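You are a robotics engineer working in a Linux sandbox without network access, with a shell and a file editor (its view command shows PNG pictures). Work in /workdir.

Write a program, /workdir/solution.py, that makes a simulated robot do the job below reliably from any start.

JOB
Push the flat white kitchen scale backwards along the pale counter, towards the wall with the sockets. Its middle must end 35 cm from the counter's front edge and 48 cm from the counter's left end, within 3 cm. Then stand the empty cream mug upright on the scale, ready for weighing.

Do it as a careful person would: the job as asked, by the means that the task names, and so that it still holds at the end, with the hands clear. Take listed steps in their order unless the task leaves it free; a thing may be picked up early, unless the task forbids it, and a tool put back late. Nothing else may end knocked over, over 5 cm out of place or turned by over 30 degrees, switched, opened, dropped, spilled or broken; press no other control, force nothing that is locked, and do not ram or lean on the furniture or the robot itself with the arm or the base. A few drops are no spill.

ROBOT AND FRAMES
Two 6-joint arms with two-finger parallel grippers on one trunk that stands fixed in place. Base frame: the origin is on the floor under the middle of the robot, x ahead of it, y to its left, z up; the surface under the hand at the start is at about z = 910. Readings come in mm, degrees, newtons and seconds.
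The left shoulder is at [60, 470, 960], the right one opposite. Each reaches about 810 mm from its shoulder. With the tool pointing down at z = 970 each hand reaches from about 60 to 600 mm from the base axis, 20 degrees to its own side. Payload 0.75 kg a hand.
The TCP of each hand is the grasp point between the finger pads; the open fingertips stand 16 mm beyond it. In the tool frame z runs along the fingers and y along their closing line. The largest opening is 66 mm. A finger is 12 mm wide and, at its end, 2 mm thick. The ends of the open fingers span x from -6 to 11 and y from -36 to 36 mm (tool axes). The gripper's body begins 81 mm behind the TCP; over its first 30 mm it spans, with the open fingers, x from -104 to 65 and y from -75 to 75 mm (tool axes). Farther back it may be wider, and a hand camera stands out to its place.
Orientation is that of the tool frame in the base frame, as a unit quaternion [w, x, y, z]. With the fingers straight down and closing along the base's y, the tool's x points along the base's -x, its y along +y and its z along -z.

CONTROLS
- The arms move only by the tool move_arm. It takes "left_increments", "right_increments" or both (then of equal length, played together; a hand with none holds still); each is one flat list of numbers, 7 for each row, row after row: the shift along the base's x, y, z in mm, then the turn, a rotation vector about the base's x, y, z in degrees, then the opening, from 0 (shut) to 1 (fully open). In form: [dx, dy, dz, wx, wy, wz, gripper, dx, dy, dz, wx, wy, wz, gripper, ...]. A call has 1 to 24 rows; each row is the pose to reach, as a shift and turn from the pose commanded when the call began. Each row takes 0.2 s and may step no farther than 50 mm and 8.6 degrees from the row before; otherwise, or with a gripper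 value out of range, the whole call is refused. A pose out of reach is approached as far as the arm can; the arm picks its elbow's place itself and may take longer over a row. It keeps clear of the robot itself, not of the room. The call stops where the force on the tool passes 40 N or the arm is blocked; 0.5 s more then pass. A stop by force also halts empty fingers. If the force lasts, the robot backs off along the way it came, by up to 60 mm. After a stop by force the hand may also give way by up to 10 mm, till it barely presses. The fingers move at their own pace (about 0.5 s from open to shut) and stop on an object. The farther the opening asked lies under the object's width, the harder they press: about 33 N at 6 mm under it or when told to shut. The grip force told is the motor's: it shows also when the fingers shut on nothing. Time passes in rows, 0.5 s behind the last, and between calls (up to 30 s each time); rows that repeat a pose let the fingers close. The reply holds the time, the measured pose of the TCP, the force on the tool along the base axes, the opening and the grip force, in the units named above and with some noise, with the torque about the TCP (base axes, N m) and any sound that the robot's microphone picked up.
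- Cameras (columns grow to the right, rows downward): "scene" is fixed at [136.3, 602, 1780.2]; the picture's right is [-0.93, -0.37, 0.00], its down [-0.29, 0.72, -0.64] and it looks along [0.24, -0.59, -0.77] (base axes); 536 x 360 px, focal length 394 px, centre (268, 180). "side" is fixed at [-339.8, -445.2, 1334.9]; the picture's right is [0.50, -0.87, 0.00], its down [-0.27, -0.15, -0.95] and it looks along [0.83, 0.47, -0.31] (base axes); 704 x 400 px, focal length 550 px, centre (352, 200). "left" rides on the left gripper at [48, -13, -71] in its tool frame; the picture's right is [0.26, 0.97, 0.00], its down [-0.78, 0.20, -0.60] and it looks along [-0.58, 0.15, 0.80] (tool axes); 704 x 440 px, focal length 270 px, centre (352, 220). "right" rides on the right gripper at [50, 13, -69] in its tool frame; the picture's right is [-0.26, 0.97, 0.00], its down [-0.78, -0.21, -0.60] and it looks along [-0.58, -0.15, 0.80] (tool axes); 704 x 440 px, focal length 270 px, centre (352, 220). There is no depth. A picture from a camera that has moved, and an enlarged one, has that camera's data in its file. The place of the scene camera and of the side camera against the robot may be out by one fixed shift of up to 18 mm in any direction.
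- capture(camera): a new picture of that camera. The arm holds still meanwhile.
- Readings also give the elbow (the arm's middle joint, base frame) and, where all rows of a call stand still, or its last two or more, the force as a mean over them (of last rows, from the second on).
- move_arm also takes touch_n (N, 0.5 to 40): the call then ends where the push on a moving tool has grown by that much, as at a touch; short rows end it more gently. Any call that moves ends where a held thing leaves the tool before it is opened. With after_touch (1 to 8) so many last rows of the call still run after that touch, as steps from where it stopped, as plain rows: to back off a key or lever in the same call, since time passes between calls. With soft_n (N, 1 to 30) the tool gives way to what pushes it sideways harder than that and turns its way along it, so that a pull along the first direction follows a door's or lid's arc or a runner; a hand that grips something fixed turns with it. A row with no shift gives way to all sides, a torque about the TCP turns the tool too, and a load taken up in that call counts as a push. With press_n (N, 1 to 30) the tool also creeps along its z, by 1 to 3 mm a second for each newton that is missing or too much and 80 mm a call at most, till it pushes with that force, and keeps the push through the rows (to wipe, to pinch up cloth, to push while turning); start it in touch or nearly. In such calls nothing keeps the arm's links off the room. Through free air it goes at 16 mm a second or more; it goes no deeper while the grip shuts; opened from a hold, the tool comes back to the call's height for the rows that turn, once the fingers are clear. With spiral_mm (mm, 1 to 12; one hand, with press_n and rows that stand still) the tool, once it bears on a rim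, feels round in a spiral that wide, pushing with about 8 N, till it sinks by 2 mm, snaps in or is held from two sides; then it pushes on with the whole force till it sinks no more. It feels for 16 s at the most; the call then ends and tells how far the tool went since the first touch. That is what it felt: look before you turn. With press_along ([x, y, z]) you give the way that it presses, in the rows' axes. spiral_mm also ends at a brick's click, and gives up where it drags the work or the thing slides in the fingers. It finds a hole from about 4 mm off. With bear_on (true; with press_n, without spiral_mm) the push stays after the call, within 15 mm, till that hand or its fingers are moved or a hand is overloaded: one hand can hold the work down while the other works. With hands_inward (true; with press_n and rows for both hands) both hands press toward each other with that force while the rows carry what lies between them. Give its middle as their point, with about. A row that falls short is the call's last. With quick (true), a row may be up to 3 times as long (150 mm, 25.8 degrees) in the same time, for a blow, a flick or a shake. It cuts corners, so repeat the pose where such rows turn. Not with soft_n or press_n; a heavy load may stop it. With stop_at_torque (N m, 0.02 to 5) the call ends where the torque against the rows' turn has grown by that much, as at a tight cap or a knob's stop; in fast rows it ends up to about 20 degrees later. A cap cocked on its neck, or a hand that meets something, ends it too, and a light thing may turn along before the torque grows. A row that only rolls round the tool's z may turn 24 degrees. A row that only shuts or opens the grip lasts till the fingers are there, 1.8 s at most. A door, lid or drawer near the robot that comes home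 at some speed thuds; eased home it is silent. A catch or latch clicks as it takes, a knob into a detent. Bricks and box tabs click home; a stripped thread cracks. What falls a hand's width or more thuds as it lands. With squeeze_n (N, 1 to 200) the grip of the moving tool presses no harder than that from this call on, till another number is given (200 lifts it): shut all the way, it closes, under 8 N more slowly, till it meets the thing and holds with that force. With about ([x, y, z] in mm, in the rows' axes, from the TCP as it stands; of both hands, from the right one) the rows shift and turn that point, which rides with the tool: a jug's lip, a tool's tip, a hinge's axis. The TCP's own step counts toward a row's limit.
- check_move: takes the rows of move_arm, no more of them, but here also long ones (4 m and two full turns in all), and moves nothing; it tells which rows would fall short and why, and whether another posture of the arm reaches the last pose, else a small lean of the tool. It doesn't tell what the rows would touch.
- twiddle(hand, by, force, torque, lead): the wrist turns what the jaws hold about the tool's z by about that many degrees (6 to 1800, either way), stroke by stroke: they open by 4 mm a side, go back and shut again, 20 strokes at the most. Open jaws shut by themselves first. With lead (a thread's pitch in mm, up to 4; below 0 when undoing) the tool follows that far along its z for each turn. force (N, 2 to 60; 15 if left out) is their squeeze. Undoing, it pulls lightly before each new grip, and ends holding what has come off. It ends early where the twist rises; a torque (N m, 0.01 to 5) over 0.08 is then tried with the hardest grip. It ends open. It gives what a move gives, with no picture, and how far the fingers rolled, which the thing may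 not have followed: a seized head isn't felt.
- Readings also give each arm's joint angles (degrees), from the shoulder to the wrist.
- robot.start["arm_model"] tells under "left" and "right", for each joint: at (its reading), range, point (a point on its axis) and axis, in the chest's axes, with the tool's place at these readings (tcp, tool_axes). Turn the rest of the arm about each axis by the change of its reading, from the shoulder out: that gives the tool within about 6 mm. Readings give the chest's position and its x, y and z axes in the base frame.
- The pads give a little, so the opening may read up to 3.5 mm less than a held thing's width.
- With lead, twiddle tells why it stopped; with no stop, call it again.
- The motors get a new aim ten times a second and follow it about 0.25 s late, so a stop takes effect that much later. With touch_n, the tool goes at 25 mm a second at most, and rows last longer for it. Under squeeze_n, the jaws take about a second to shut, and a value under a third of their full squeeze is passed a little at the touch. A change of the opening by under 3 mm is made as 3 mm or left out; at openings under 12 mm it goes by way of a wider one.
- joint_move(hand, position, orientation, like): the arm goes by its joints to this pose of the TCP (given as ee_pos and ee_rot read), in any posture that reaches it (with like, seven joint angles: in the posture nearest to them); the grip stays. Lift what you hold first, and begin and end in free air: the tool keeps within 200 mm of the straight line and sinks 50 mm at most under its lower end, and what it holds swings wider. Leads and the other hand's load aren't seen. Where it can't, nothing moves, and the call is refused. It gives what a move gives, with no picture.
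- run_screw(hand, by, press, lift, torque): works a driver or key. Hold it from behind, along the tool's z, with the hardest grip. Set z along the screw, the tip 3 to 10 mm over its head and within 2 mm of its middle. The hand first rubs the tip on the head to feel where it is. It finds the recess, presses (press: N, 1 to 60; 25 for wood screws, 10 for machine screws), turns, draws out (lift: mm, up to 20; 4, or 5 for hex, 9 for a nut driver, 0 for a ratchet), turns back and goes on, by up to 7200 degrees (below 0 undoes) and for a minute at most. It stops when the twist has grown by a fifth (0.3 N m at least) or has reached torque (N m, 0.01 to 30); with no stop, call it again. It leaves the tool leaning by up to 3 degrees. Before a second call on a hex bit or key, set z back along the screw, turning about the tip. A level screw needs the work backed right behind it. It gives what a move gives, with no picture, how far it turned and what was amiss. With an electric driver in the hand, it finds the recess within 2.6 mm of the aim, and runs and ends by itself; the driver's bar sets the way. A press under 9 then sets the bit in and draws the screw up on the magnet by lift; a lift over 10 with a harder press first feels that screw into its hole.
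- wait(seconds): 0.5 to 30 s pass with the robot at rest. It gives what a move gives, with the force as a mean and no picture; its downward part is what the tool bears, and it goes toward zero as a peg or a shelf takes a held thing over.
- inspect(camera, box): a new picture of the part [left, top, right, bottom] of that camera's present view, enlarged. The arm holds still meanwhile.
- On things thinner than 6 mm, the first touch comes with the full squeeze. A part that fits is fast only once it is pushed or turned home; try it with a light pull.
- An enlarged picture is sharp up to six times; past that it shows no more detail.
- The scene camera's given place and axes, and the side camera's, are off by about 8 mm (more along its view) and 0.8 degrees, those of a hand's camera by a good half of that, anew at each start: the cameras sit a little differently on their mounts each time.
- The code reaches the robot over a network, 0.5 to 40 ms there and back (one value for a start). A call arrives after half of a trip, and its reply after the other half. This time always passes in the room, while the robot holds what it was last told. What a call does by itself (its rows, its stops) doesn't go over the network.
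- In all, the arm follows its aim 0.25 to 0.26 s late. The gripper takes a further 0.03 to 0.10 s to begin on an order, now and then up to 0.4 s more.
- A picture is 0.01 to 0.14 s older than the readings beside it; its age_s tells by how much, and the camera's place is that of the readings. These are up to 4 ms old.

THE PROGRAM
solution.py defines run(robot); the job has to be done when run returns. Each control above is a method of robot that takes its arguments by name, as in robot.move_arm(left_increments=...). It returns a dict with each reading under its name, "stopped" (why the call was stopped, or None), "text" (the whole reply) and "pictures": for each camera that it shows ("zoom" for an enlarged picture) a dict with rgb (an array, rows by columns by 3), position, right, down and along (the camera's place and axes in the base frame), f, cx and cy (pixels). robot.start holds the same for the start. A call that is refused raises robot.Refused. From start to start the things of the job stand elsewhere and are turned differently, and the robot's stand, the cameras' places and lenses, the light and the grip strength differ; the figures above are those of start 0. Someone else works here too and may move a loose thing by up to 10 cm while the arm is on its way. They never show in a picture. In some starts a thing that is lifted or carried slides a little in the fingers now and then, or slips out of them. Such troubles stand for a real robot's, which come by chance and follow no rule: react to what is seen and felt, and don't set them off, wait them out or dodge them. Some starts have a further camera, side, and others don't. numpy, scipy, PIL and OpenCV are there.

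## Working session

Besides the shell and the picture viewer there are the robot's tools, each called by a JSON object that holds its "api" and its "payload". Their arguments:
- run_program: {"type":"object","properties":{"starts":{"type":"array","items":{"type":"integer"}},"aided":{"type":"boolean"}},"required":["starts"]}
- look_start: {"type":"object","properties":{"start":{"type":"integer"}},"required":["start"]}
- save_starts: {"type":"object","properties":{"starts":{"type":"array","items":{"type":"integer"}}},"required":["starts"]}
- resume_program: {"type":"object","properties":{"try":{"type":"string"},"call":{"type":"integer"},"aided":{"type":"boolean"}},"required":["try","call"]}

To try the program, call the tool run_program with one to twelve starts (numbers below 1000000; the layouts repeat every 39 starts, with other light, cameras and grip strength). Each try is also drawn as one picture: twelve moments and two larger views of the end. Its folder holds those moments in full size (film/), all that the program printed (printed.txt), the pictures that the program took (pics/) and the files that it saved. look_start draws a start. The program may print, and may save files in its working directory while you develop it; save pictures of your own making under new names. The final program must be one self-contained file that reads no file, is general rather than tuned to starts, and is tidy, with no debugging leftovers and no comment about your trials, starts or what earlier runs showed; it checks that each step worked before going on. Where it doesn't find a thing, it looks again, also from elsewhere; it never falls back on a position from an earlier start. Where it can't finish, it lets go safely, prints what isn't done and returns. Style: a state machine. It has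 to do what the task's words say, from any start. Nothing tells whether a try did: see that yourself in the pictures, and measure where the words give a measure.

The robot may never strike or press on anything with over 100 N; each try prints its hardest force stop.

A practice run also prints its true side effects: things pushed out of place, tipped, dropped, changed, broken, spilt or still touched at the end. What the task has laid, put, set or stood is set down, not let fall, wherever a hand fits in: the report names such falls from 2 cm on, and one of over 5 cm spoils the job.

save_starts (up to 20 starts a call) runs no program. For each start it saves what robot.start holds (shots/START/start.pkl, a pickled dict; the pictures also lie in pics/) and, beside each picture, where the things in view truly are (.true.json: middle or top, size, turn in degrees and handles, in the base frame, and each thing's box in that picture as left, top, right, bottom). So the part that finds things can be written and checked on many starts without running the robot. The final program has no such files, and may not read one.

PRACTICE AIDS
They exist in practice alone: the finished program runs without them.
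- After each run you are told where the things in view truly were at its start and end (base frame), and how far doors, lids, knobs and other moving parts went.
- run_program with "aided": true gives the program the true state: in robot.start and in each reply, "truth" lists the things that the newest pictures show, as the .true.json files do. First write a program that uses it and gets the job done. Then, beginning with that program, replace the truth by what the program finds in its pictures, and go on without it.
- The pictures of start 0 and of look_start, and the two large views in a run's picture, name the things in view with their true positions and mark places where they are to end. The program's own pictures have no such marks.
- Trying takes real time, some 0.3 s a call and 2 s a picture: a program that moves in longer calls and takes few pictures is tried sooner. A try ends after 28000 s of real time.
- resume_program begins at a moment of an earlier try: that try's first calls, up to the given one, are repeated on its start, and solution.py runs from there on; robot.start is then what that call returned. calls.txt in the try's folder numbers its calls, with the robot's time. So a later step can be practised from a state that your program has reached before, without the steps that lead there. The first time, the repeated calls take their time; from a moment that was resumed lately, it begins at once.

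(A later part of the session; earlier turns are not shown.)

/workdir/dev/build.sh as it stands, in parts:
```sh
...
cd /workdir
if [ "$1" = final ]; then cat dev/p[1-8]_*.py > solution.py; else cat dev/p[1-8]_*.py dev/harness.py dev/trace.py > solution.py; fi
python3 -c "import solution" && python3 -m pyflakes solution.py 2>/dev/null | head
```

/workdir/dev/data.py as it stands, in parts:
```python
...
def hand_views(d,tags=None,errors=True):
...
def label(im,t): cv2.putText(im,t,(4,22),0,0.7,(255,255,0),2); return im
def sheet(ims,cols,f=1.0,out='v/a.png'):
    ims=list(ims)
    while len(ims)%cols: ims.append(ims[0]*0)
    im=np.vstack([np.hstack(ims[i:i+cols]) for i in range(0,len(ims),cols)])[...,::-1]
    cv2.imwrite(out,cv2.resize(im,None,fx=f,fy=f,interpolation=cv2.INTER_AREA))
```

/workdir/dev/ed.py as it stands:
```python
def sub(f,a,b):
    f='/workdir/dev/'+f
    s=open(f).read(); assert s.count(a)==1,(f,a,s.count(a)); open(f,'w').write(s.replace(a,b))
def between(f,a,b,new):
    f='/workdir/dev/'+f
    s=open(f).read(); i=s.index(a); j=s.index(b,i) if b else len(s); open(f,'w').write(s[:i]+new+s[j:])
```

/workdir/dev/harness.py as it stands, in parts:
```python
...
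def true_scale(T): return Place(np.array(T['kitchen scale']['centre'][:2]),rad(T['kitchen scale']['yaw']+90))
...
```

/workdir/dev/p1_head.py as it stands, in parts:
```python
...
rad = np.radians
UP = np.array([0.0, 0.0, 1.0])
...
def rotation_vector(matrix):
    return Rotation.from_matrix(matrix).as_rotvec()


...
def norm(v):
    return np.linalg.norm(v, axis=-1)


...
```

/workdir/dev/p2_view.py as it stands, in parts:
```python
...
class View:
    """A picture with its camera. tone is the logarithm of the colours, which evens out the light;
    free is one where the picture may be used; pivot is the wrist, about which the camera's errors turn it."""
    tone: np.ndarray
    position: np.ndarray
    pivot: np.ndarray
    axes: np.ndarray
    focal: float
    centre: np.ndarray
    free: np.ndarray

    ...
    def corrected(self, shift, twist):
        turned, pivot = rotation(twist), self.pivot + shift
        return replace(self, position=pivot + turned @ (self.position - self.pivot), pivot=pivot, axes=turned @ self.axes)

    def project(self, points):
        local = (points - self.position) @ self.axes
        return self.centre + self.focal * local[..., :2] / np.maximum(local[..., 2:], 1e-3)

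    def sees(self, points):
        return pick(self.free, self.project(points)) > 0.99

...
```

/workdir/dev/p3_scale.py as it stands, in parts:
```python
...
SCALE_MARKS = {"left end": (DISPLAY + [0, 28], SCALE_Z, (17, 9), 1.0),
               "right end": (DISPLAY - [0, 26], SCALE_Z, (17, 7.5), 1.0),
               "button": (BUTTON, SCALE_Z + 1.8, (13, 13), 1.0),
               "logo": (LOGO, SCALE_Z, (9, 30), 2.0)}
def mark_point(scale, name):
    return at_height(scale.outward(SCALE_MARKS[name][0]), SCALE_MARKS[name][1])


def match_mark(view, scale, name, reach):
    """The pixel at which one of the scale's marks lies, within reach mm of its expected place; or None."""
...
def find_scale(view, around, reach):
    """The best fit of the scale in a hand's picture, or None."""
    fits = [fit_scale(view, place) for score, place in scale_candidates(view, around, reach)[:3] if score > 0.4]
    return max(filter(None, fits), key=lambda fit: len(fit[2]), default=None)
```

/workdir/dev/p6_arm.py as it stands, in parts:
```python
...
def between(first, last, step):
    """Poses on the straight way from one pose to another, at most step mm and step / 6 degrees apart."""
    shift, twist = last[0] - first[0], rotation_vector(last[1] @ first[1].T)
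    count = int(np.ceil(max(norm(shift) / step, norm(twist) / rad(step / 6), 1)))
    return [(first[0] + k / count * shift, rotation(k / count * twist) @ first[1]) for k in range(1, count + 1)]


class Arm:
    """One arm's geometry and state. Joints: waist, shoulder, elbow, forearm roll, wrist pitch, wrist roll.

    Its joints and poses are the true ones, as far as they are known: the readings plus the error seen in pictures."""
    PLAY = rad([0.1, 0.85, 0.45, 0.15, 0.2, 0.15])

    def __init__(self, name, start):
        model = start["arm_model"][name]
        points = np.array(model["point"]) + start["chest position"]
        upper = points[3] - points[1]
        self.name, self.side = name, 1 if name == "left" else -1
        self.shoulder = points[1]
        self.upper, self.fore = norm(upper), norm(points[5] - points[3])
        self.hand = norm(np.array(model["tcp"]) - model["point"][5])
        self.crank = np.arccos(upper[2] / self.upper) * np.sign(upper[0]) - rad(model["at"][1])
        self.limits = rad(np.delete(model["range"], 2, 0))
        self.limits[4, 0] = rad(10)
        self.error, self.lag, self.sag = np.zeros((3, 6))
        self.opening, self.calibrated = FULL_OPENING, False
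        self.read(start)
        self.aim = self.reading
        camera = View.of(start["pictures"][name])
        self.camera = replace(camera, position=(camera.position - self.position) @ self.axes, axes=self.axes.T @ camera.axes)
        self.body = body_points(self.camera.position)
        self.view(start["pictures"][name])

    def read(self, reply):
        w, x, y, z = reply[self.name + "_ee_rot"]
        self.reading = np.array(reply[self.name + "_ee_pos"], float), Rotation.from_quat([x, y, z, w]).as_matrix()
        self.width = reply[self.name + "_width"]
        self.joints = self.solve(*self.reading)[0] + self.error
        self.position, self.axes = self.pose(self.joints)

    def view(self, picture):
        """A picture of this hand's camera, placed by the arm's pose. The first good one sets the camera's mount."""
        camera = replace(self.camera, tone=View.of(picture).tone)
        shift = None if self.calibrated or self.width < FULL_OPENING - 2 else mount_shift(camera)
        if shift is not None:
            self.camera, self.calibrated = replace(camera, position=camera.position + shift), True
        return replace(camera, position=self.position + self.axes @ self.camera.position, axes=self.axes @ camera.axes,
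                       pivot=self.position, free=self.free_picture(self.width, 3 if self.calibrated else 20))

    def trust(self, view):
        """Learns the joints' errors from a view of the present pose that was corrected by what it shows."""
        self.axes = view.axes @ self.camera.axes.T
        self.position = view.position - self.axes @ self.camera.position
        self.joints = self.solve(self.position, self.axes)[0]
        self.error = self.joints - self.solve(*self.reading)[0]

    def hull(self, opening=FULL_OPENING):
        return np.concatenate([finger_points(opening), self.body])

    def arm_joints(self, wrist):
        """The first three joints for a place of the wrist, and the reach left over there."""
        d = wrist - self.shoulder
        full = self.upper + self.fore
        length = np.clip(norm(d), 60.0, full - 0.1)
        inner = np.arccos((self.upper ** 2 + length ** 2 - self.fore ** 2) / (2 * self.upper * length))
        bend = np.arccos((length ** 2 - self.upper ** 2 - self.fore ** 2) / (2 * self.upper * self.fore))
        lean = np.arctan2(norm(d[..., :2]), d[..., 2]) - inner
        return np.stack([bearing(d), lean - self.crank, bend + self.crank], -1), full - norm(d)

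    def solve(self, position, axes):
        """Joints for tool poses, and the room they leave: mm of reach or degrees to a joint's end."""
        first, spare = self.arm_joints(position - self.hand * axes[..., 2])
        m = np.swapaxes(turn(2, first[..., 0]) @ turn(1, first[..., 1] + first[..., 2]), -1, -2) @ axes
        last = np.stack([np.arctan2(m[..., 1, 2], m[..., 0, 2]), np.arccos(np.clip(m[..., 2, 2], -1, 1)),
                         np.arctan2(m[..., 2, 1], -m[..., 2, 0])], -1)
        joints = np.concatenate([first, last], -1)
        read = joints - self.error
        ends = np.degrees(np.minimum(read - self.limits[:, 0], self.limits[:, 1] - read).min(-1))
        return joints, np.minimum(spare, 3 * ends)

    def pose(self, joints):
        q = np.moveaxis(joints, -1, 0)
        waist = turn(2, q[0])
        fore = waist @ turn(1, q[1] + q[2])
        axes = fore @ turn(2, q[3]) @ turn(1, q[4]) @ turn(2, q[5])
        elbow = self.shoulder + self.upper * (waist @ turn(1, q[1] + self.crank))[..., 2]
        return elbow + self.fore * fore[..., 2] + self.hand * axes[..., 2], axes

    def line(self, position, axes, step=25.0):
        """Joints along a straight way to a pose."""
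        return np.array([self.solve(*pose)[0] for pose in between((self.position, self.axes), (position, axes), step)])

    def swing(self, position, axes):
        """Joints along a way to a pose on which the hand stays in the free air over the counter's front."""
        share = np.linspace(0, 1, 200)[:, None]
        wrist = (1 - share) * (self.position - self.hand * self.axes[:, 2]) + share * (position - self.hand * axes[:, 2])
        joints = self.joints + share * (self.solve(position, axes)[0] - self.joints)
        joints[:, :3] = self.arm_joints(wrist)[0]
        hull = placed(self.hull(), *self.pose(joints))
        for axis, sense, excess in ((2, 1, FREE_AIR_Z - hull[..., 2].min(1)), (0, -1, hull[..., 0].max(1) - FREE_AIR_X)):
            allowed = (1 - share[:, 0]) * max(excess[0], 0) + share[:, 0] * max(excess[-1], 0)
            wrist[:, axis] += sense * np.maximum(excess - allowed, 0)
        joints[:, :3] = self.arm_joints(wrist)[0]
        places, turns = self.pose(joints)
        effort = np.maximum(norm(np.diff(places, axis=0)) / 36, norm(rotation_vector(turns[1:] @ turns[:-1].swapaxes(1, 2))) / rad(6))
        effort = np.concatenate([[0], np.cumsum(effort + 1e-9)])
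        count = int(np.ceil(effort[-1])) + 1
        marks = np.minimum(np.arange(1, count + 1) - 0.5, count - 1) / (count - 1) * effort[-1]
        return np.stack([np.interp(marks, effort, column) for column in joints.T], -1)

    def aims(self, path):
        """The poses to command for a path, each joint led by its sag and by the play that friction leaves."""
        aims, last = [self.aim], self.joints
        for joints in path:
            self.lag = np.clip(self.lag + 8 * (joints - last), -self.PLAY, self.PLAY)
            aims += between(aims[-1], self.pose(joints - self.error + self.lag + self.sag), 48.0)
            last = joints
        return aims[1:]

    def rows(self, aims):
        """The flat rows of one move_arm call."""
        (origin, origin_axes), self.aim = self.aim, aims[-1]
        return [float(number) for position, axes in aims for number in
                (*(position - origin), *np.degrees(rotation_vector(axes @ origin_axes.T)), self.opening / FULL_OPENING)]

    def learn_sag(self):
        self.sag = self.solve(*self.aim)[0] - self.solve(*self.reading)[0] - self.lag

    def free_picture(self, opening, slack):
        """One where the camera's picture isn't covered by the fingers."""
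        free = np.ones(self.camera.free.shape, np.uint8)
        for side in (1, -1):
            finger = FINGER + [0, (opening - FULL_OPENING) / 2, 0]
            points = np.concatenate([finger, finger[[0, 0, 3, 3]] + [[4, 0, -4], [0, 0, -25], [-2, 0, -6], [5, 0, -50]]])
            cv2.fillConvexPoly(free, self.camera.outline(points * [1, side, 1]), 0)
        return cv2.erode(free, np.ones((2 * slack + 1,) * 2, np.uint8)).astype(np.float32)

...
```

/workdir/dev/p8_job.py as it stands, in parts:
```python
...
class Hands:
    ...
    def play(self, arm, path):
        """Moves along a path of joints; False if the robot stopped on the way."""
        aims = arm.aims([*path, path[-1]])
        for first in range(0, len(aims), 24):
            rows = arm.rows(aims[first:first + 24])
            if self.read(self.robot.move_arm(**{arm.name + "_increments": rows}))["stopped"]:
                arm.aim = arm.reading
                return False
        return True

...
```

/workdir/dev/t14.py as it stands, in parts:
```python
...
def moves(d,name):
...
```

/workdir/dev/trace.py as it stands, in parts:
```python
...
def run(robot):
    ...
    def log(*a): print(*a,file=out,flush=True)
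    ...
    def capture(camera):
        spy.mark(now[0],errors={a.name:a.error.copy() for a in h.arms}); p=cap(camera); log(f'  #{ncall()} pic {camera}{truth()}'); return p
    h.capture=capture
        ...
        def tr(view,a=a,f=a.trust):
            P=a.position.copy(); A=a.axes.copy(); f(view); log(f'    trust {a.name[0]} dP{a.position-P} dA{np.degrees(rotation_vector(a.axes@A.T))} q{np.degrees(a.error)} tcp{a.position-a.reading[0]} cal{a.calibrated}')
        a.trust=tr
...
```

```bash
cd /workdir; grep -n "" runs/009_start3/trace.txt | cut -c1-200 | sed -n 14,75p
```

```text
14:#11 21s PUSH right hold35 tilt6 shift[227.3  66.6] |TS[ 398. -190.]0 d[  2.6 -12.3]0.1 TM[302.6  31.7] z910.0 t0 d[  2.9 -10.1]0
15:  #15 pic right |TS[ 398. -190.]0 d[  2.6 -12.3]0.1 TM[302.6  31.7] z910.0 t0 d[  2.9 -10.1]0
16:    trust r dP[ 11.3 -11.9   3.1] dA[-3.4 -3.2 -0.6] q[-0.  -0.  -0.4 -4.7  1.1  1. ] tcp[ 11.3 -11.9   3.1] calTrue
17:  #17 pic right |TS[ 398. -190.]0 d[  8.8 -15.5]0.1 TM[302.6  31.7] z910.0 t0 d[  2.9 -10.1]0
18:    trust r dP[ 2.7 -5.7 -0.6] dA[-1.6 -0.8 -0. ] q[-0.  -0.  -0.3 -6.6  1.5  1.5] tcp[ 11.5 -18.1   1. ] calTrue
19:#18 34s SHOVE |TS[ 398. -190.]0 d[  9.2 -20.4]0.1 TM[302.6  31.7] z910.0 t0 d[  2.9 -10.1]0
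20:  #19 pic right |TS[ 398. -190.]0 d[  9.2 -20.4]0.1 TM[302.6  31.7] z910.0 t0 d[  2.9 -10.1]0
21:  #20 mv r at[ 304.7 -274.3  934.7] err[ 1.1 -0.8 -0.1] F[-10.   -6.8  -0.7] w66.0 
22:  #21 mv r at[ 329.5 -263.8  932.7] err[-21.  -4.  -2.] F[9.1 7.  5.9] w66.0 STOP stopped in row 6 (right hand): the force on the tool passed its limit 
23:  #22 pic right |TS[ 417. -182.]0 d[  7.  -23.5]0.1 TM[302.6  31.7] z910.0 t0 d[  2.9 -10.1]0
24:  #23 mv r at[ 346.1 -255.9  933. ] err[-25.3  -2.3  -1.8] F[6.4 5.4 2.6] w66.0 STOP stopped in row 5 (right hand): the force on the tool passed its limit 
25:  #24 pic right |TS[ 432. -173.]1 d[  9.5 -27.4]-0.9 TM[302.6  31.7] z910.0 t0 d[  2.9 -10.1]0
26:  #25 mv r at[ 381.2 -244.8  933.2] err[-4.1  4.7 -1.6] F[-15.5  -6.8   2.9] w66.0 
27:  #26 pic right |TS[ 467. -159.]2 d[  9.8 -31. ]-1.9 TM[302.6  31.7] z910.0 t0 d[  2.9 -10.1]0
28:  #27 mv r at[ 418.3 -233.1  933. ] err[-3.   5.9 -1.7] F[-16.6  -7.9   0.9] w66.0 
29:  #28 pic right |TS[ 503. -145.]4 d[ 11.1 -34.1]-3.9 TM[302.6  31.7] z910.0 t0 d[  2.9 -10.1]0
30:  #29 mv r at[ 454.4 -222.   933. ] err[-4.5  6.  -1.7] F[-18.3  -8.    2.6] w66.0 
31:  #30 pic right |TS[ 538. -130.]5 d[ 12.4 -38.5]-4.9 TM[302.6  31.7] z910.0 t0 d[  2.9 -10.1]0
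32:  #31 mv r at[ 492.4 -210.2  933.2] err[-4.2  6.7 -1.6] F[-19.1  -8.5   3.1] w66.0 
33:  #32 pic right |TS[ 574. -115.]7 d[ 14.5 -42.3]-6.9 TM[302.6  31.7] z910.0 t0 d[  2.9 -10.1]0
34:  #33 mv r at[ 531.7 -197.5  933.2] err[-5.   7.7 -1.5] F[-24.3 -10.8   1.3] w66.0 
35:  #34 pic right |TS[612. -98.]9 d[ 16.1 -47.7]-8.9 TM[302.6  31.7] z910.0 t0 d[  2.9 -10.1]0
36:  #35 mv r at[ 513.3 -210.   930.4] err[  0.3   2.1 -10.3] F[15.6  8.4  1.1] w66.0 
37:  #36 mv r at[ 499.  -215.6  978.6] err[ 0.3  0.8 -1.1] F[ 0.3 -0.7 -8.7] w66.0 
38:#36 56s SURVEY |TS[612. -98.]9 d[ 16.1 -47.7]-8.9 TM[302.6  31.7] z910.0 t0 d[  2.9 -10.1]0
39:  #40 pic left |TS[612. -98.]9 d[ 16.1 -47.7]-8.9 TM[302.6  31.7] z910.0 t0 d[  2.9 -10.1]0
40:    trust l dP[ 0.7  3.7 -5.6] dA[ 1.7 -0.5 -0.3] q[ 0.  -0.1 -0.4 -1.5 -1.4 -2. ] tcp[-2.3 -5.6  6. ] calTrue
41:#40 67s FIND_MUG |TS[612. -98.]9 d[9.3 0.7]0.4 TM[302.6  31.7] z910.0 t0 d[8.9 1. ]0
42:#40 67s CHOOSE miss[ 11.7 -29.7] others[array([439. , 217.2])] |TS[612. -98.]9 d[9.3 0.7]0.4 TM[302.6  31.7] z910.0 t0 d[8.9 1. ]0
43:#40 67s PICK_UP right s1 t36 h48 turn0 to[ 614.6 -101.7]1023.0 |TS[612. -98.]9 d[9.3 0.7]0.4 TM[302.6  31.7] z910.0 t0 d[8.9 1. ]0
44:  #41 mv l at[ 264.9  475.7 1123.9] err[-5.1 -4.3 -6.1] F[ 8.9 -0.9  6.7] w66.0 
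45:  #42 mv r at[ 265.5    2.5 1057.9] err[  3.5  -0.7 -12.5] F[ -3.2 -14.2  -4.9] w66.0 
46:  #43 pic right |TS[612. -98.]9 d[9.3 0.7]0.4 TM[302.6  31.7] z910.0 t0 d[8.9 1. ]0
47:    trust r dP[-7.8  3.9 -6. ] dA[1.4 2.8 0. ] q[ 0.   0.1  0.2 -3.7  0.3  1.8] tcp[ 9.3 -3.7  1.1] calTrue
48:  #44 mv r at[ 285.    41.1 1040.9] err[-1.1  0.1 -0.3] F[ -7.4 -17.1  -3.5] w66.0 
49:  #45 pic right |TS[612. -98.]9 d[9.3 0.7]0.4 TM[302.6  31.7] z910.0 t0 d[ 11.6 -14.8]0
50:    trust r dP[ 0.4  1.3 -0.5] dA[ 0.5 -0.1  0. ] q[ 0.   0.1  0.5 -3.9 -0.5  2.1] tcp[ 9.5 -3.1 -0.7] calTrue
51:  #46 mv r at[291.   48.7 997.1] err[-0.1 -0.3 -0.2] F[0.3 2.2 6.9] w66.0 
52:#47 87s CARRY |TS[612. -98.]9 d[9.3 0.7]0.4 TM[305.1  34.5] z910.0 t1 d[  9.1 -14.9]-4
53:  #48 mv r at[ 291.9   49.6 1028.2] err[ 0.9  0.6 -9. ] F[ -0.3  -1.6 -11.5] w6.8 
54:  #49 pic right |TS[612. -98.]9 d[9.3 0.7]0.4 TM[304.1  35.5] z940.0 t1 d[ 10.1 -15.9]-4
55:  #50 mv r at[ 353.7   25.6 1040.7] err[-1.5 -0.1  3.5] F[ -9.3 -15.8  -7.5] w6.8 
56:  #51 pic right |TS[612. -98.]9 d[9.3 0.7]0.4 TM[367.   14.2] z951.0 t2 d[ 11.4 -17.9]-5
57:  #52 mv r at[ 435.1   -3.6 1037.5] err[-0.3 -0.2  0.3] F[-15.  -17.4 -10.6] w6.8 
58:  #53 pic right |TS[612. -98.]9 d[9.3 0.7]0.4 TM[449.  -13.8] z949.0 t2 d[  9.5 -19.1]-5
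59:  #54 mv r at[ 513.6  -38.5 1035.4] err[ 0.2 -0.9 -1.8] F[-18.2 -15.6  -8.4] w6.8 
60:  #55 pic right |TS[612. -98.]9 d[9.3 0.7]0.4 TM[529.  -47.8] z947.0 t2 d[  7.6 -19.3]-5
61:  #56 mv r at[ 590.7  -72.7 1030.9] err[-0.7 -0.5 -0.4] F[-28.2 -19.6 -13.1] w6.8 
62:  #57 pic right |TS[612. -98.]9 d[9.3 0.7]0.4 TM[606.  -80.8] z943.0 t2 d[  8.6 -20.9]-5
63:#57 96s SET_DOWN |TS[612. -98.]9 d[9.3 0.7]0.4 TM[606.  -80.8] z943.0 t2 d[  8.6 -20.9]-5
64:  #58 mv r at[ 592.5  -71.  1031.2] err[ 1.1  1.2 -0. ] F[-14.6  -9.3  -6.4] w6.8 
65:  #59 mv r at[ 591.8  -73.7 1016. ] err[  0.5  -1.5 -11.2] F[26.1 16.9  3.2] w6.8 
66:  #60 mv r at[ 591.5  -73.3 1015.3] err[ 0.1 -1.1 -8. ] F[14.6 10.2 -1.5] w6.8 
67:  #61 mv r at[ 591.2  -73.1 1015.4] err[-0.2 -0.9 -3.9] F[-2.5 -1.8 -6.7] w6.8 
68:  #62 mv r at[ 591.   -73.  1015.3] err[-0.4 -0.8  0.1] F[26.9 18.8  9.2] w6.8 
69:  #63 mv r at[ 591.3  -73.1 1015.5] err[-0.  -0.9  4.3] F[25.6 16.2 10.5] w6.5 
70:  #64 mv r at[ 590.7  -72.5 1015.1] err[-0.7 -0.2  7.9] F[ 9.3  6.7 13.6] w6.5 
71:  #65 mv r at[ 590.7  -72.2 1014.9] err[-0.   0.3 -0.2] F[19.3 11.5 14.2] w6.8 
72:  #67 mv r at[ 585.4  -78.2 1065.5] err[-1.1 -0.6  6.3] F[-24.  -15.3 -10.5] w66.0 
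73:#67 107s SURVEY |TS[612. -98.]9 d[9.3 0.7]0.4 TM[609.  -79.8] z928.0 t0 d[  5.6 -21.9]-5
74:  #71 pic left |TS[612. -98.]9 d[9.3 0.7]0.4 TM[609.  -79.8] z928.0 t0 d[  5.6 -21.9]-5
75:    trust l dP[ 1.6 -2.6 -5.6] dA[-1.1 -0.6  0.1] q[ 0.  -1.7  3.8 -1.8 -5.  -1.3] tcp[ 0.1 -8.   1.1] calTrue
```

```bash
cd /workdir; cat dev/t14.py; cat dev/t8.py; cat dev/data.py
```

```text
exec(open('dev/data.py').read())
def moves(d,name):
    L=[x for x in pickle.load(open(d+'/log.pkl','rb')) if x[0]!='mark']; a=Arm(name,L[0][2]); aim=a.reading; q0=a.solve(*aim)[0]; c0=q0
    for n,(f,k,r) in enumerate(L):
        if f!='move_arm' or name+'_increments' not in k: continue
        R=np.reshape(k[name+'_increments'],(-1,7)); a.read(r)
        P=[(aim[0]+x[:3],rotation(rad(x[3:6]))@aim[1]) for x in R]; C=np.array([c0]+[a.solve(*p)[0] for p in P]); q=a.solve(*a.reading)[0]
        aim=a.reading if r['stopped'] else P[-1]
        yield n,np.degrees(C),np.degrees(q0),np.degrees(q),r,a
        q0=q; c0=a.solve(*aim)[0]
if __name__=='__main__':
  for d in sys.argv[2:]:
    for n,C,q0,q,r,a in moves(d,sys.argv[1]):
        if n>int(66): break
        print(n,'q',np.round(q[:3]),'dq',(q-q0)[[0,1,2,4]],'off',np.array2string((C[-1]-q),precision=2),'w',round(a.width),'STOP' if r['stopped'] else '')
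exec(open('dev/data.py').read())
def load(s):
    st=pickle.load(open(f'shots/{s}/start.pkl','rb')); T={}
    for f in sorted(glob.glob(f'shots/{s}/pics/*.true.json'))[::-1]: note_truth(T,{'truth':json.load(open(f))['things']})
    arms=[Arm(n,st) for n in ('left','right')]
    return arms,true_scale(T),true_corner(T)+[-11,0]+GOAL_FROM_CORNER,true_mug(T['cream']),true_mug(T['blue']) if 'blue' in T else Mug(np.array([430,200.]),1.57)
if __name__=='__main__':
  for s in range(20):
    arms,S,G,M,B=load(s); out=f'{s} {G-S.xy}'; t=time.time()
    for i in range(3):
        if norm(G-S.xy)<14: break
        p=plan_push(arms,Room(G,(M,B)),S)
        if p is None: out+=' NONE'; break
        cl=Room(G,(M,B)).clearance(placed(p.arm.hull(),*p.pose(S,np.linspace(-22,norm(p.shift),10)))).min()
        out+=f' | {p.arm.name[0]} h{np.degrees(p.hold.yaw):.0f} t{np.degrees(p.tilt):.0f} {np.round(p.shift)} c{cl:.0f}'; S=Place(S.xy+p.shift,S.yaw)
    t1=time.time(); c=plan_carry(arms,Room(G,(B,)),M,scale_targets(Place(G),arms))
    out+=' || '+(f'{c.pinch.arm.name[0]} s{c.pinch.side} t{np.degrees(c.pinch.tilt):.0f} h{np.degrees(c.heading):.0f} turn{np.degrees(c.turn):.0f} off{norm(c.target.xy-G):.0f} via{np.round(c.via)} {c.cost:.1f}' if c else 'NONE')
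    print(out,round(t1-t,1),round(time.time()-t1,1))
import pickle,glob,json,sys,time
sys.path.insert(0,'dev')
exec(''.join(open(f).read() for f in sorted(glob.glob('dev/p[1-7]_*.py'))+['dev/harness.py']))
def hand_views(d,tags=None,errors=True):
    L=pickle.load(open(d+'/log.pkl','rb')); s=L[0][2]
    arms={n:Arm(n,s) for n in('left','right')}
    truth={}; tag=None; n=-1
    for name,k,r in L:
        if name=='mark':
            tag=k['tag']
            for x,e in k.get('errors',{}).items(): arms[x].error=e*errors
        else: n+=1
        if 'left_ee_pos' in r:
            for a in arms.values(): a.read(r)
        note_truth(truth,r)
        if name=='capture' and k['camera'] in arms:
            a=arms[k['camera']]; p=r['pictures'][a.name]; v=a.view(p); a.n=n
            if tags is not None and tag not in tags: continue
            yield tag,a,v,np.ascontiguousarray(p['rgb']).copy(),dict(truth)
def draw(im,v,P,c,closed=False):
    u=v.project(P); cv2.polylines(im,[np.clip(u*16,-1e6,1e6).astype(np.int32)],closed,c,1,cv2.LINE_AA,4)
def label(im,t): cv2.putText(im,t,(4,22),0,0.7,(255,255,0),2); return im
def sheet(ims,cols,f=1.0,out='v/a.png'):
    ims=list(ims)
    while len(ims)%cols: ims.append(ims[0]*0)
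    im=np.vstack([np.hstack(ims[i:i+cols]) for i in range(0,len(ims),cols)])[...,::-1]
    cv2.imwrite(out,cv2.resize(im,None,fx=f,fy=f,interpolation=cv2.INTER_AREA))
```

```bash
cd /workdir; cat > dev/t15.py <<'E'
exec(open('dev/t14.py').read().split("if __name__")[0])
np.set_printoptions(precision=2)
for d in sorted(glob.glob('runs/00[3-9]*')):
  if not glob.glob(d+'/log.pkl'): continue
  for name in ('left','right'):
    D={j:[] for j in (0,1,2,3,4,5)}
    for n,C,q0,q,r,a in moves(d,name):
        if r['stopped'] or a.reading[0][2]<940 and 0: continue
        J=rad(q); re=a.upper*np.sin(J[1]+a.crank); rw=re+a.fore*np.sin(J[1]+J[2]); rt=norm(a.reading[0][:2]-a.shoulder[:2])
        for j in D:
            c=C[:,j]; 
            # monotone run at the end
            s=np.sign(c[-1]-c[max(len(c)-4,0)]); k=len(c)-1
            while k>0 and (c[k]-c[k-1])*s>=-0.02: k-=1
            if abs(c[-1]-c[k])>(3 if j in(1,2) else 1) and abs(q[j]-q0[j])>0.8 and r[name+'_width']>60:
                x={1:(re+rw+rt)/3,2:(rw+rt)/2-re}.get(j,0)/100
                D[j].append((x,s,C[-1,j]-q[j]))
    out=f'{d[5:]:12} {name[0]}'
    for j in (1,2):
        A=np.array(D[j])
        if len(A)<9: continue
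        X=np.c_[A[:,0],A[:,1],A[:,0]*A[:,1]]; p=np.linalg.lstsq(X,A[:,2],rcond=None)[0]
        out+=f' | j{j} n{len(A)} x{A[:,0].min():.1f}-{A[:,0].max():.1f} {p} rms{(X@p-A[:,2]).std():.2f}'
    if '|' in out: print(out,np.array([np.median([s*e for _,s,e in D[j]]) for j in (0,3,4,5)]))
E
python3 dev/t15.py 2>&1 | tail -30; python3 dev/t8.py | cut -c1-150
```

```text
Traceback (most recent call last):
  File "/workdir/dev/t15.py", line 7, in <module>
    for n,C,q0,q,r,a in moves(d,name):
                        ~~~~~^^^^^^^^
  File "<string>", line 3, in moves
IndexError: tuple index out of range
0 [141.  73.] | r h35 t0 [141.  73.] c28 || r s1 t30 h6 turn36 off0 via[ 483. -112.] 2.3 0.0 0.5
1 [ 182. -104.] NONE || r s1 t48 h60 turn0 off0 via[415. -80.] 7.4 0.1 0.4
2 [209. -70.] | r h-45 t0 [116. -70.] c42 | r h0 t12 [93.  0.] c99 || r s1 t48 h72 turn-12 off0 via[413. -80.] 6.8 0.2 0.4
3 [227.  60.] | r h35 t6 [225.  66.] c32 || r s1 t36 h48 turn0 off0 via[464. -49.] 3.3 0.0 0.6
4 [163.  10.] | r h0 t12 [163.   9.] c95 || r s1 t42 h84 turn-24 off0 via[491.   6.] 4.9 0.0 0.4
5 [255.  35.] | r h35 t0 [82. 35.] c131 | r h0 t12 [173.   0.] c76 || r s1 t36 h72 turn-18 off0 via[475. -35.] 3.4 0.3 0.5
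6 [174.  71.] | r h35 t6 [174.  71.] c25 || r s1 t36 h54 turn0 off0 via[478. -83.] 3.3 0.0 0.5
7 [200. 100.] | r h35 t6 [200. 100.] c24 || r s1 t36 h36 turn12 off0 via[478. -26.] 3.6 0.0 0.4
8 [255. -51.] | r h-35 t0 [119. -51.] c94 | r h0 t12 [136.   0.] c99 || NONE 0.2 0.3
9 [217.  52.] | r h0 t0 [96.  0.] c101 | r h35 t0 [121.  52.] c28 || r s1 t30 h96 turn-42 off0 via[ 415. -130.] 2.4 0.0 0.5
10 [233.  -6.] | r h0 t12 [233.  -6.] c98 || NONE 0.0 0.3
11 [158. -23.] | r h-35 t0 [ 54. -23.] c22 | r h0 t12 [104.   0.] c98 || r s-1 t36 h72 turn-54 off0 via[482. -24.] 3.7 0.3 0.4
12 [262.  90.] | r h35 t0 [262.  90.] c30 || r s1 t30 h60 turn-6 off0 via[ 490. -110.] 2.3 0.0 0.5
13 [186. -63.] | r h-45 t0 [104. -63.] c16 | r h0 t12 [82.  0.] c99 || r s1 t45 h60 turn0 off0 via[450. -80.] 5.9 0.2 0.4
14 [259.  41.] | l h0 t12 [163.   0.] c59 | r h35 t36 [96. 41.] c24 || l s-1 t39 h-42 turn-6 off16 via[487. 141.] 5.6 0.5 0.3
15 [203. 110.] | r h35 t0 [203. 110.] c28 || r s1 t30 h48 turn0 off0 via[499. -78.] 2.0 0.0 0.5
16 [206.  59.] | r h35 t0 [206.  60.] c35 || r s-1 t30 h54 turn-42 off0 via[ 516. -124.] 2.3 0.0 0.4
17 [66. 23.] | r h35 t36 [66. 23.] c24 || l s-1 t39 h-90 turn36 off16 via[457. 155.] 5.7 0.2 0.3
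18 [255.  68.] | r h35 t6 [253.  74.] c32 || r s-1 t36 h6 turn6 off0 via[467. -53.] 3.3 0.0 0.6
19 [208. 133.] | r h45 t0 [208. 133.] c20 || r s1 t30 h72 turn-18 off0 via[483. -97.] 2.2 0.0 0.5
```

```bash
cd /workdir; sed -i "s/runs\/00\[3-9\]\*/runs\/00[89]*/" dev/t15.py; python3 dev/t15.py 2>&1 | tail -30
```

```text
009_start0   l | j2 n11 x2.9-3.6 [  0.51 -20.86   6.32] rms1.38 [ 0.12  0.86 -0.13 -0.55]
009_start0   r | j1 n15 x0.9-4.2 [-0.01  0.03  0.36] rms0.30 | j2 n19 x2.8-3.5 [-0.27 -2.71  1.09] rms0.45 [ 0.25 -0.45  0.28  0.11]
009_start2   l | j1 n36 x0.9-4.9 [-0.27  0.14  0.28] rms1.09 | j2 n45 x2.6-3.6 [  0.28 -14.2    4.35] rms1.49 [ 0.12  1.5   0.03 -0.93]
009_start2   r | j1 n32 x0.9-4.6 [-0.08  0.72  0.12] rms0.51 | j2 n44 x2.8-3.6 [-0.22  4.37 -1.13] rms1.34 [0.34 0.09 0.58 0.23]
009_start3   r | j1 n17 x0.8-4.3 [-0.08  0.61  0.15] rms0.37 | j2 n17 x2.9-3.5 [-0.16  2.08 -0.44] rms0.51 [ 0.37 -0.    0.13 -0.16]
```

```bash
cd /workdir; cat > /tmp/e1.py <<'E'
import sys; sys.path.insert(0,'dev')
from ed import *
sub('p2_view.py','pivot is the wrist, about which',"pivot is the TCP, about which")
f='p6_arm.py'
between(f,'    Its joints and poses are the true','    def __init__','''    Its joints are those of the motors. Its poses are the true ones as far as they are known:
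    the readings, shifted and twisted by what pictures and touches have shown."""

''')
sub(f,"        self.error, self.lag, self.sag = np.zeros((3, 6))\n","        self.shift, self.twist = np.zeros(3), np.eye(3)\n        self.lag, self.sag = np.zeros((2, 6))\n")
sub(f,"        self.aim = self.reading\n        camera","        self.aim, self.heading_for = self.reading, self.joints\n        camera")
between(f,"        self.joints = self.solve(*self.reading)[0] + self.error","    def view(",'''        self.position, self.axes = self.as_true(*self.reading)
        self.joints = self.solve(self.position, self.axes)[0]

    def as_true(self, position, axes):
        return position + self.shift, self.twist @ axes

    def as_read(self, position, axes):
        return position - self.shift, self.twist.T @ axes

''')
between(f,"    def trust(","    def hull(",'''    def trust(self, view):
        """Takes the hand's true pose from a view of the present pose that was corrected by what it shows."""
        axes = view.axes @ self.camera.axes.T
        self.correct(view.position - axes @ self.camera.position, axes)

    def correct(self, position, axes):
        self.position, self.axes = position, axes
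        self.shift, self.twist = position - self.reading[0], axes @ self.reading[1].T

''')
sub(f,"    def arm_joints(self, wrist):",'''    def wrist(self, position, axes):
        position, axes = self.as_read(position, axes)
        return position - self.hand * axes[..., 2]

    def arm_joints(self, wrist):''')
sub(f,"self.arm_joints(position - self.hand * axes[..., 2])","self.arm_joints(self.wrist(position, axes))")
sub(f,"first[..., 1] + first[..., 2]), -1, -2) @ axes","first[..., 1] + first[..., 2]), -1, -2) @ self.twist.T @ axes")
between(f,"        read = joints - self.error","        return joints, np.minimum","        ends = np.degrees(np.minimum(joints - self.limits[:, 0], self.limits[:, 1] - joints).min(-1))\n")
sub(f,"return elbow + self.fore * fore[..., 2] + self.hand * axes[..., 2], axes","return self.as_true(elbow + self.fore * fore[..., 2] + self.hand * axes[..., 2], axes)")
sub(f,"between((self.position, self.axes), (position, axes), step)])","between(self.pose(self.heading_for), (position, axes), step)])")
sub(f,"(1 - share) * (self.position - self.hand * self.axes[:, 2]) + share * (position - self.hand * axes[:, 2])","(1 - share) * self.wrist(self.position, self.axes) + share * self.wrist(position, axes)")
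between(f,"    def aims(","    def rows(",'''    def play(self, joints):
        """By how much friction holds each joint back; in the shoulder it grows with the arm's stretch."""
        stretch = self.upper * np.sin(joints[1] + self.crank) + self.fore * np.sin(joints[1] + joints[2])
        return rad([0.2, np.interp(stretch, [150, 560], [0.55, 1.2]), 0.55, 0.15, 0.2, 0.15])

    def aims(self, path):
        """The poses to command for a path, each joint led by its sag and by the play that friction leaves."""
        aims = [self.aim]
        for joints in path:
            self.lag = np.clip(self.lag + 8 * (joints - self.heading_for), -self.play(joints), self.play(joints))
            aims += between(aims[-1], self.as_read(*self.pose(joints + self.lag + self.sag)), 48.0)
            self.heading_for = joints
        return aims[1:]

''')
between(f,"    def learn_sag(","    def free_picture(",'''    def learn_sag(self):
        """Takes what the arm stands off its command now as the lead that it needs from here on."""
        self.sag = self.solve(*self.as_true(*self.aim))[0] - self.joints - self.lag
        self.heading_for = self.joints

    def halt(self):
        """After a stop the robot holds the arm where it stands."""
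        self.aim, self.heading_for = self.reading, self.joints

''')
sub('p8_job.py',"                arm.aim = arm.reading\n","                arm.halt()\n")
sub('trace.py',"errors={a.name:a.error.copy() for a in h.arms}","errors={a.name:(a.shift.copy(),a.twist.copy()) for a in h.arms}")
sub('trace.py',"q{np.degrees(a.error)}","tw{np.degrees(rotation_vector(a.twist))}")
sub('data.py',"for x,e in k.get('errors',{}).items(): arms[x].error=e*errors","for x,e in k.get('errors',{}).items():\n                if errors and isinstance(e,tuple): arms[x].shift,arms[x].twist=e")
E
python3 /tmp/e1.py; cat > dev/t16.py <<'E'
exec(open('dev/data.py').read())
ims=[]
for d in ['runs/009_start0','runs/009_start2','runs/009_start3']:
    for tag,a,v,im,T in hand_views(d,['push','shove'],False):
        if a.position[2]>1000: 
            f=find_scale(v,true_scale(T).xy,(150,150))
            if f: a.trust(f[0].corrected(0,UP*(true_scale(T).yaw-f[1].yaw))); 
            continue
        S=true_scale(T); r={}
        for name in SCALE_MARKS:
            P=mark_point(S,name); vis=bool(v.sees(P[None])[0]); m=match_mark(v,S,name,14)
            if m is not None: cv2.circle(im,tuple(np.int32(m)),6,(255,0,0),2)
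            if vis: cv2.circle(im,tuple(np.int32(v.project(P))),4,(0,0,255),2)
            r[name[0]+name[1]]=('v' if vis else '-')+('M' if m is not None else '-')
        print(d[-1],a.n,a.name[0],round(a.position[2]),r); ims.append(label(im,f'{d[-1]} {a.n}'))
sheet(ims[::2][:12],3,0.6)
E
python3 dev/t16.py
```

```text
0 17 r 975 {'le': 'vM', 'ri': 'v-', 'bu': 'vM', 'lo': 'vM'}
0 19 r 928 {'le': 'v-', 'ri': 'vM', 'bu': 'vM', 'lo': 'vM'}
0 22 r 925 {'le': '--', 'ri': 'vM', 'bu': 'vM', 'lo': 'vM'}
0 24 r 925 {'le': '--', 'ri': 'vM', 'bu': 'vM', 'lo': 'vM'}
0 26 r 925 {'le': '--', 'ri': 'vM', 'bu': 'vM', 'lo': 'vM'}
0 28 r 925 {'le': '--', 'ri': 'vM', 'bu': 'vM', 'lo': 'vM'}
2 17 r 984 {'le': 'vM', 'ri': 'vM', 'bu': 'vM', 'lo': 'v-'}
2 21 r 944 {'le': 'vM', 'ri': 'vM', 'bu': 'vM', 'lo': 'v-'}
2 24 r 944 {'le': 'vM', 'ri': 'v-', 'bu': '--', 'lo': 'v-'}
2 26 r 944 {'le': 'vM', 'ri': '--', 'bu': '--', 'lo': 'v-'}
2 28 r 943 {'le': 'v-', 'ri': 'vM', 'bu': 'vM', 'lo': '--'}
2 30 r 943 {'le': '--', 'ri': '--', 'bu': '--', 'lo': '--'}
2 46 r 981 {'le': 'vM', 'ri': 'vM', 'bu': 'vM', 'lo': 'v-'}
2 49 r 942 {'le': 'vM', 'ri': 'vM', 'bu': 'vM', 'lo': 'v-'}
2 52 r 945 {'le': '--', 'ri': '--', 'bu': '--', 'lo': 'v-'}
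2 54 r 945 {'le': 'vM', 'ri': '--', 'bu': '--', 'lo': 'v-'}
2 56 r 945 {'le': 'v-', 'ri': 'vM', 'bu': 'vM', 'lo': 'v-'}
2 58 r 945 {'le': '--', 'ri': '--', 'bu': '--', 'lo': '--'}
2 74 r 992 {'le': 'vM', 'ri': 'vM', 'bu': 'vM', 'lo': 'v-'}
2 77 r 941 {'le': 'vM', 'ri': 'vM', 'bu': 'vM', 'lo': 'v-'}
2 80 r 941 {'le': 'vM', 'ri': 'v-', 'bu': '--', 'lo': 'v-'}
2 82 r 944 {'le': 'v-', 'ri': '--', 'bu': '--', 'lo': 'v-'}
2 84 r 943 {'le': 'vM', 'ri': '--', 'bu': '--', 'lo': '--'}
2 86 r 943 {'le': '--', 'ri': 'vM', 'bu': 'vM', 'lo': '--'}
2 119 l 978 {'le': 'vM', 'ri': 'v-', 'bu': '--', 'lo': 'vM'}
2 122 l 939 {'le': 'vM', 'ri': 'v-', 'bu': '--', 'lo': 'v-'}
2 125 l 941 {'le': 'vM', 'ri': '--', 'bu': '--', 'lo': 'vM'}
2 127 l 943 {'le': 'vM', 'ri': '--', 'bu': '--', 'lo': 'vM'}
2 129 l 943 {'le': 'vM', 'ri': '--', 'bu': '--', 'lo': 'vM'}
2 145 r 979 {'le': 'vM', 'ri': 'vM', 'bu': 'vM', 'lo': 'vM'}
2 148 r 937 {'le': 'vM', 'ri': 'vM', 'bu': 'v-', 'lo': 'vM'}
2 151 r 933 {'le': 'vM', 'ri': 'vM', 'bu': '--', 'lo': 'vM'}
2 153 r 933 {'le': 'vM', 'ri': 'vM', 'bu': '--', 'lo': 'vM'}
2 155 r 933 {'le': 'v-', 'ri': 'vM', 'bu': '--', 'lo': 'vM'}
2 157 r 933 {'le': 'v-', 'ri': 'vM', 'bu': '--', 'lo': 'vM'}
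2 159 r 933 {'le': 'vM', 'ri': 'vM', 'bu': '--', 'lo': 'vM'}
2 161 r 933 {'le': 'vM', 'ri': 'vM', 'bu': '--', 'lo': 'vM'}
2 163 r 933 {'le': 'vM', 'ri': 'vM', 'bu': '--', 'lo': 'vM'}
2 165 r 933 {'le': 'vM', 'ri': 'vM', 'bu': '--', 'lo': 'vM'}
2 167 r 933 {'le': 'vM', 'ri': 'vM', 'bu': '--', 'lo': 'vM'}
2 169 r 933 {'le': 'vM', 'ri': 'vM', 'bu': '--', 'lo': 'vM'}
2 171 r 933 {'le': 'vM', 'ri': 'vM', 'bu': '--', 'lo': 'vM'}
2 173 r 933 {'le': 'vM', 'ri': 'vM', 'bu': '--', 'lo': 'vM'}
3 17 r 981 {'le': 'v-', 'ri': 'vM', 'bu': 'vM', 'lo': 'vM'}
3 19 r 941 {'le': '--', 'ri': 'v-', 'bu': 'vM', 'lo': 'v-'}
3 22 r 936 {'le': '--', 'ri': 'v-', 'bu': 'vM', 'lo': 'v-'}
3 24 r 936 {'le': '--', 'ri': 'vM', 'bu': 'vM', 'lo': 'v-'}
3 26 r 936 {'le': '--', 'ri': 'vM', 'bu': 'vM', 'lo': 'v-'}
3 28 r 936 {'le': '--', 'ri': 'vM', 'bu': 'vM', 'lo': 'v-'}
3 30 r 936 {'le': '--', 'ri': 'vM', 'bu': 'vM', 'lo': 'v-'}
3 32 r 936 {'le': '--', 'ri': 'vM', 'bu': 'vM', 'lo': 'v-'}
3 34 r 937 {'le': '--', 'ri': 'vM', 'bu': 'vM', 'lo': 'v-'}
```

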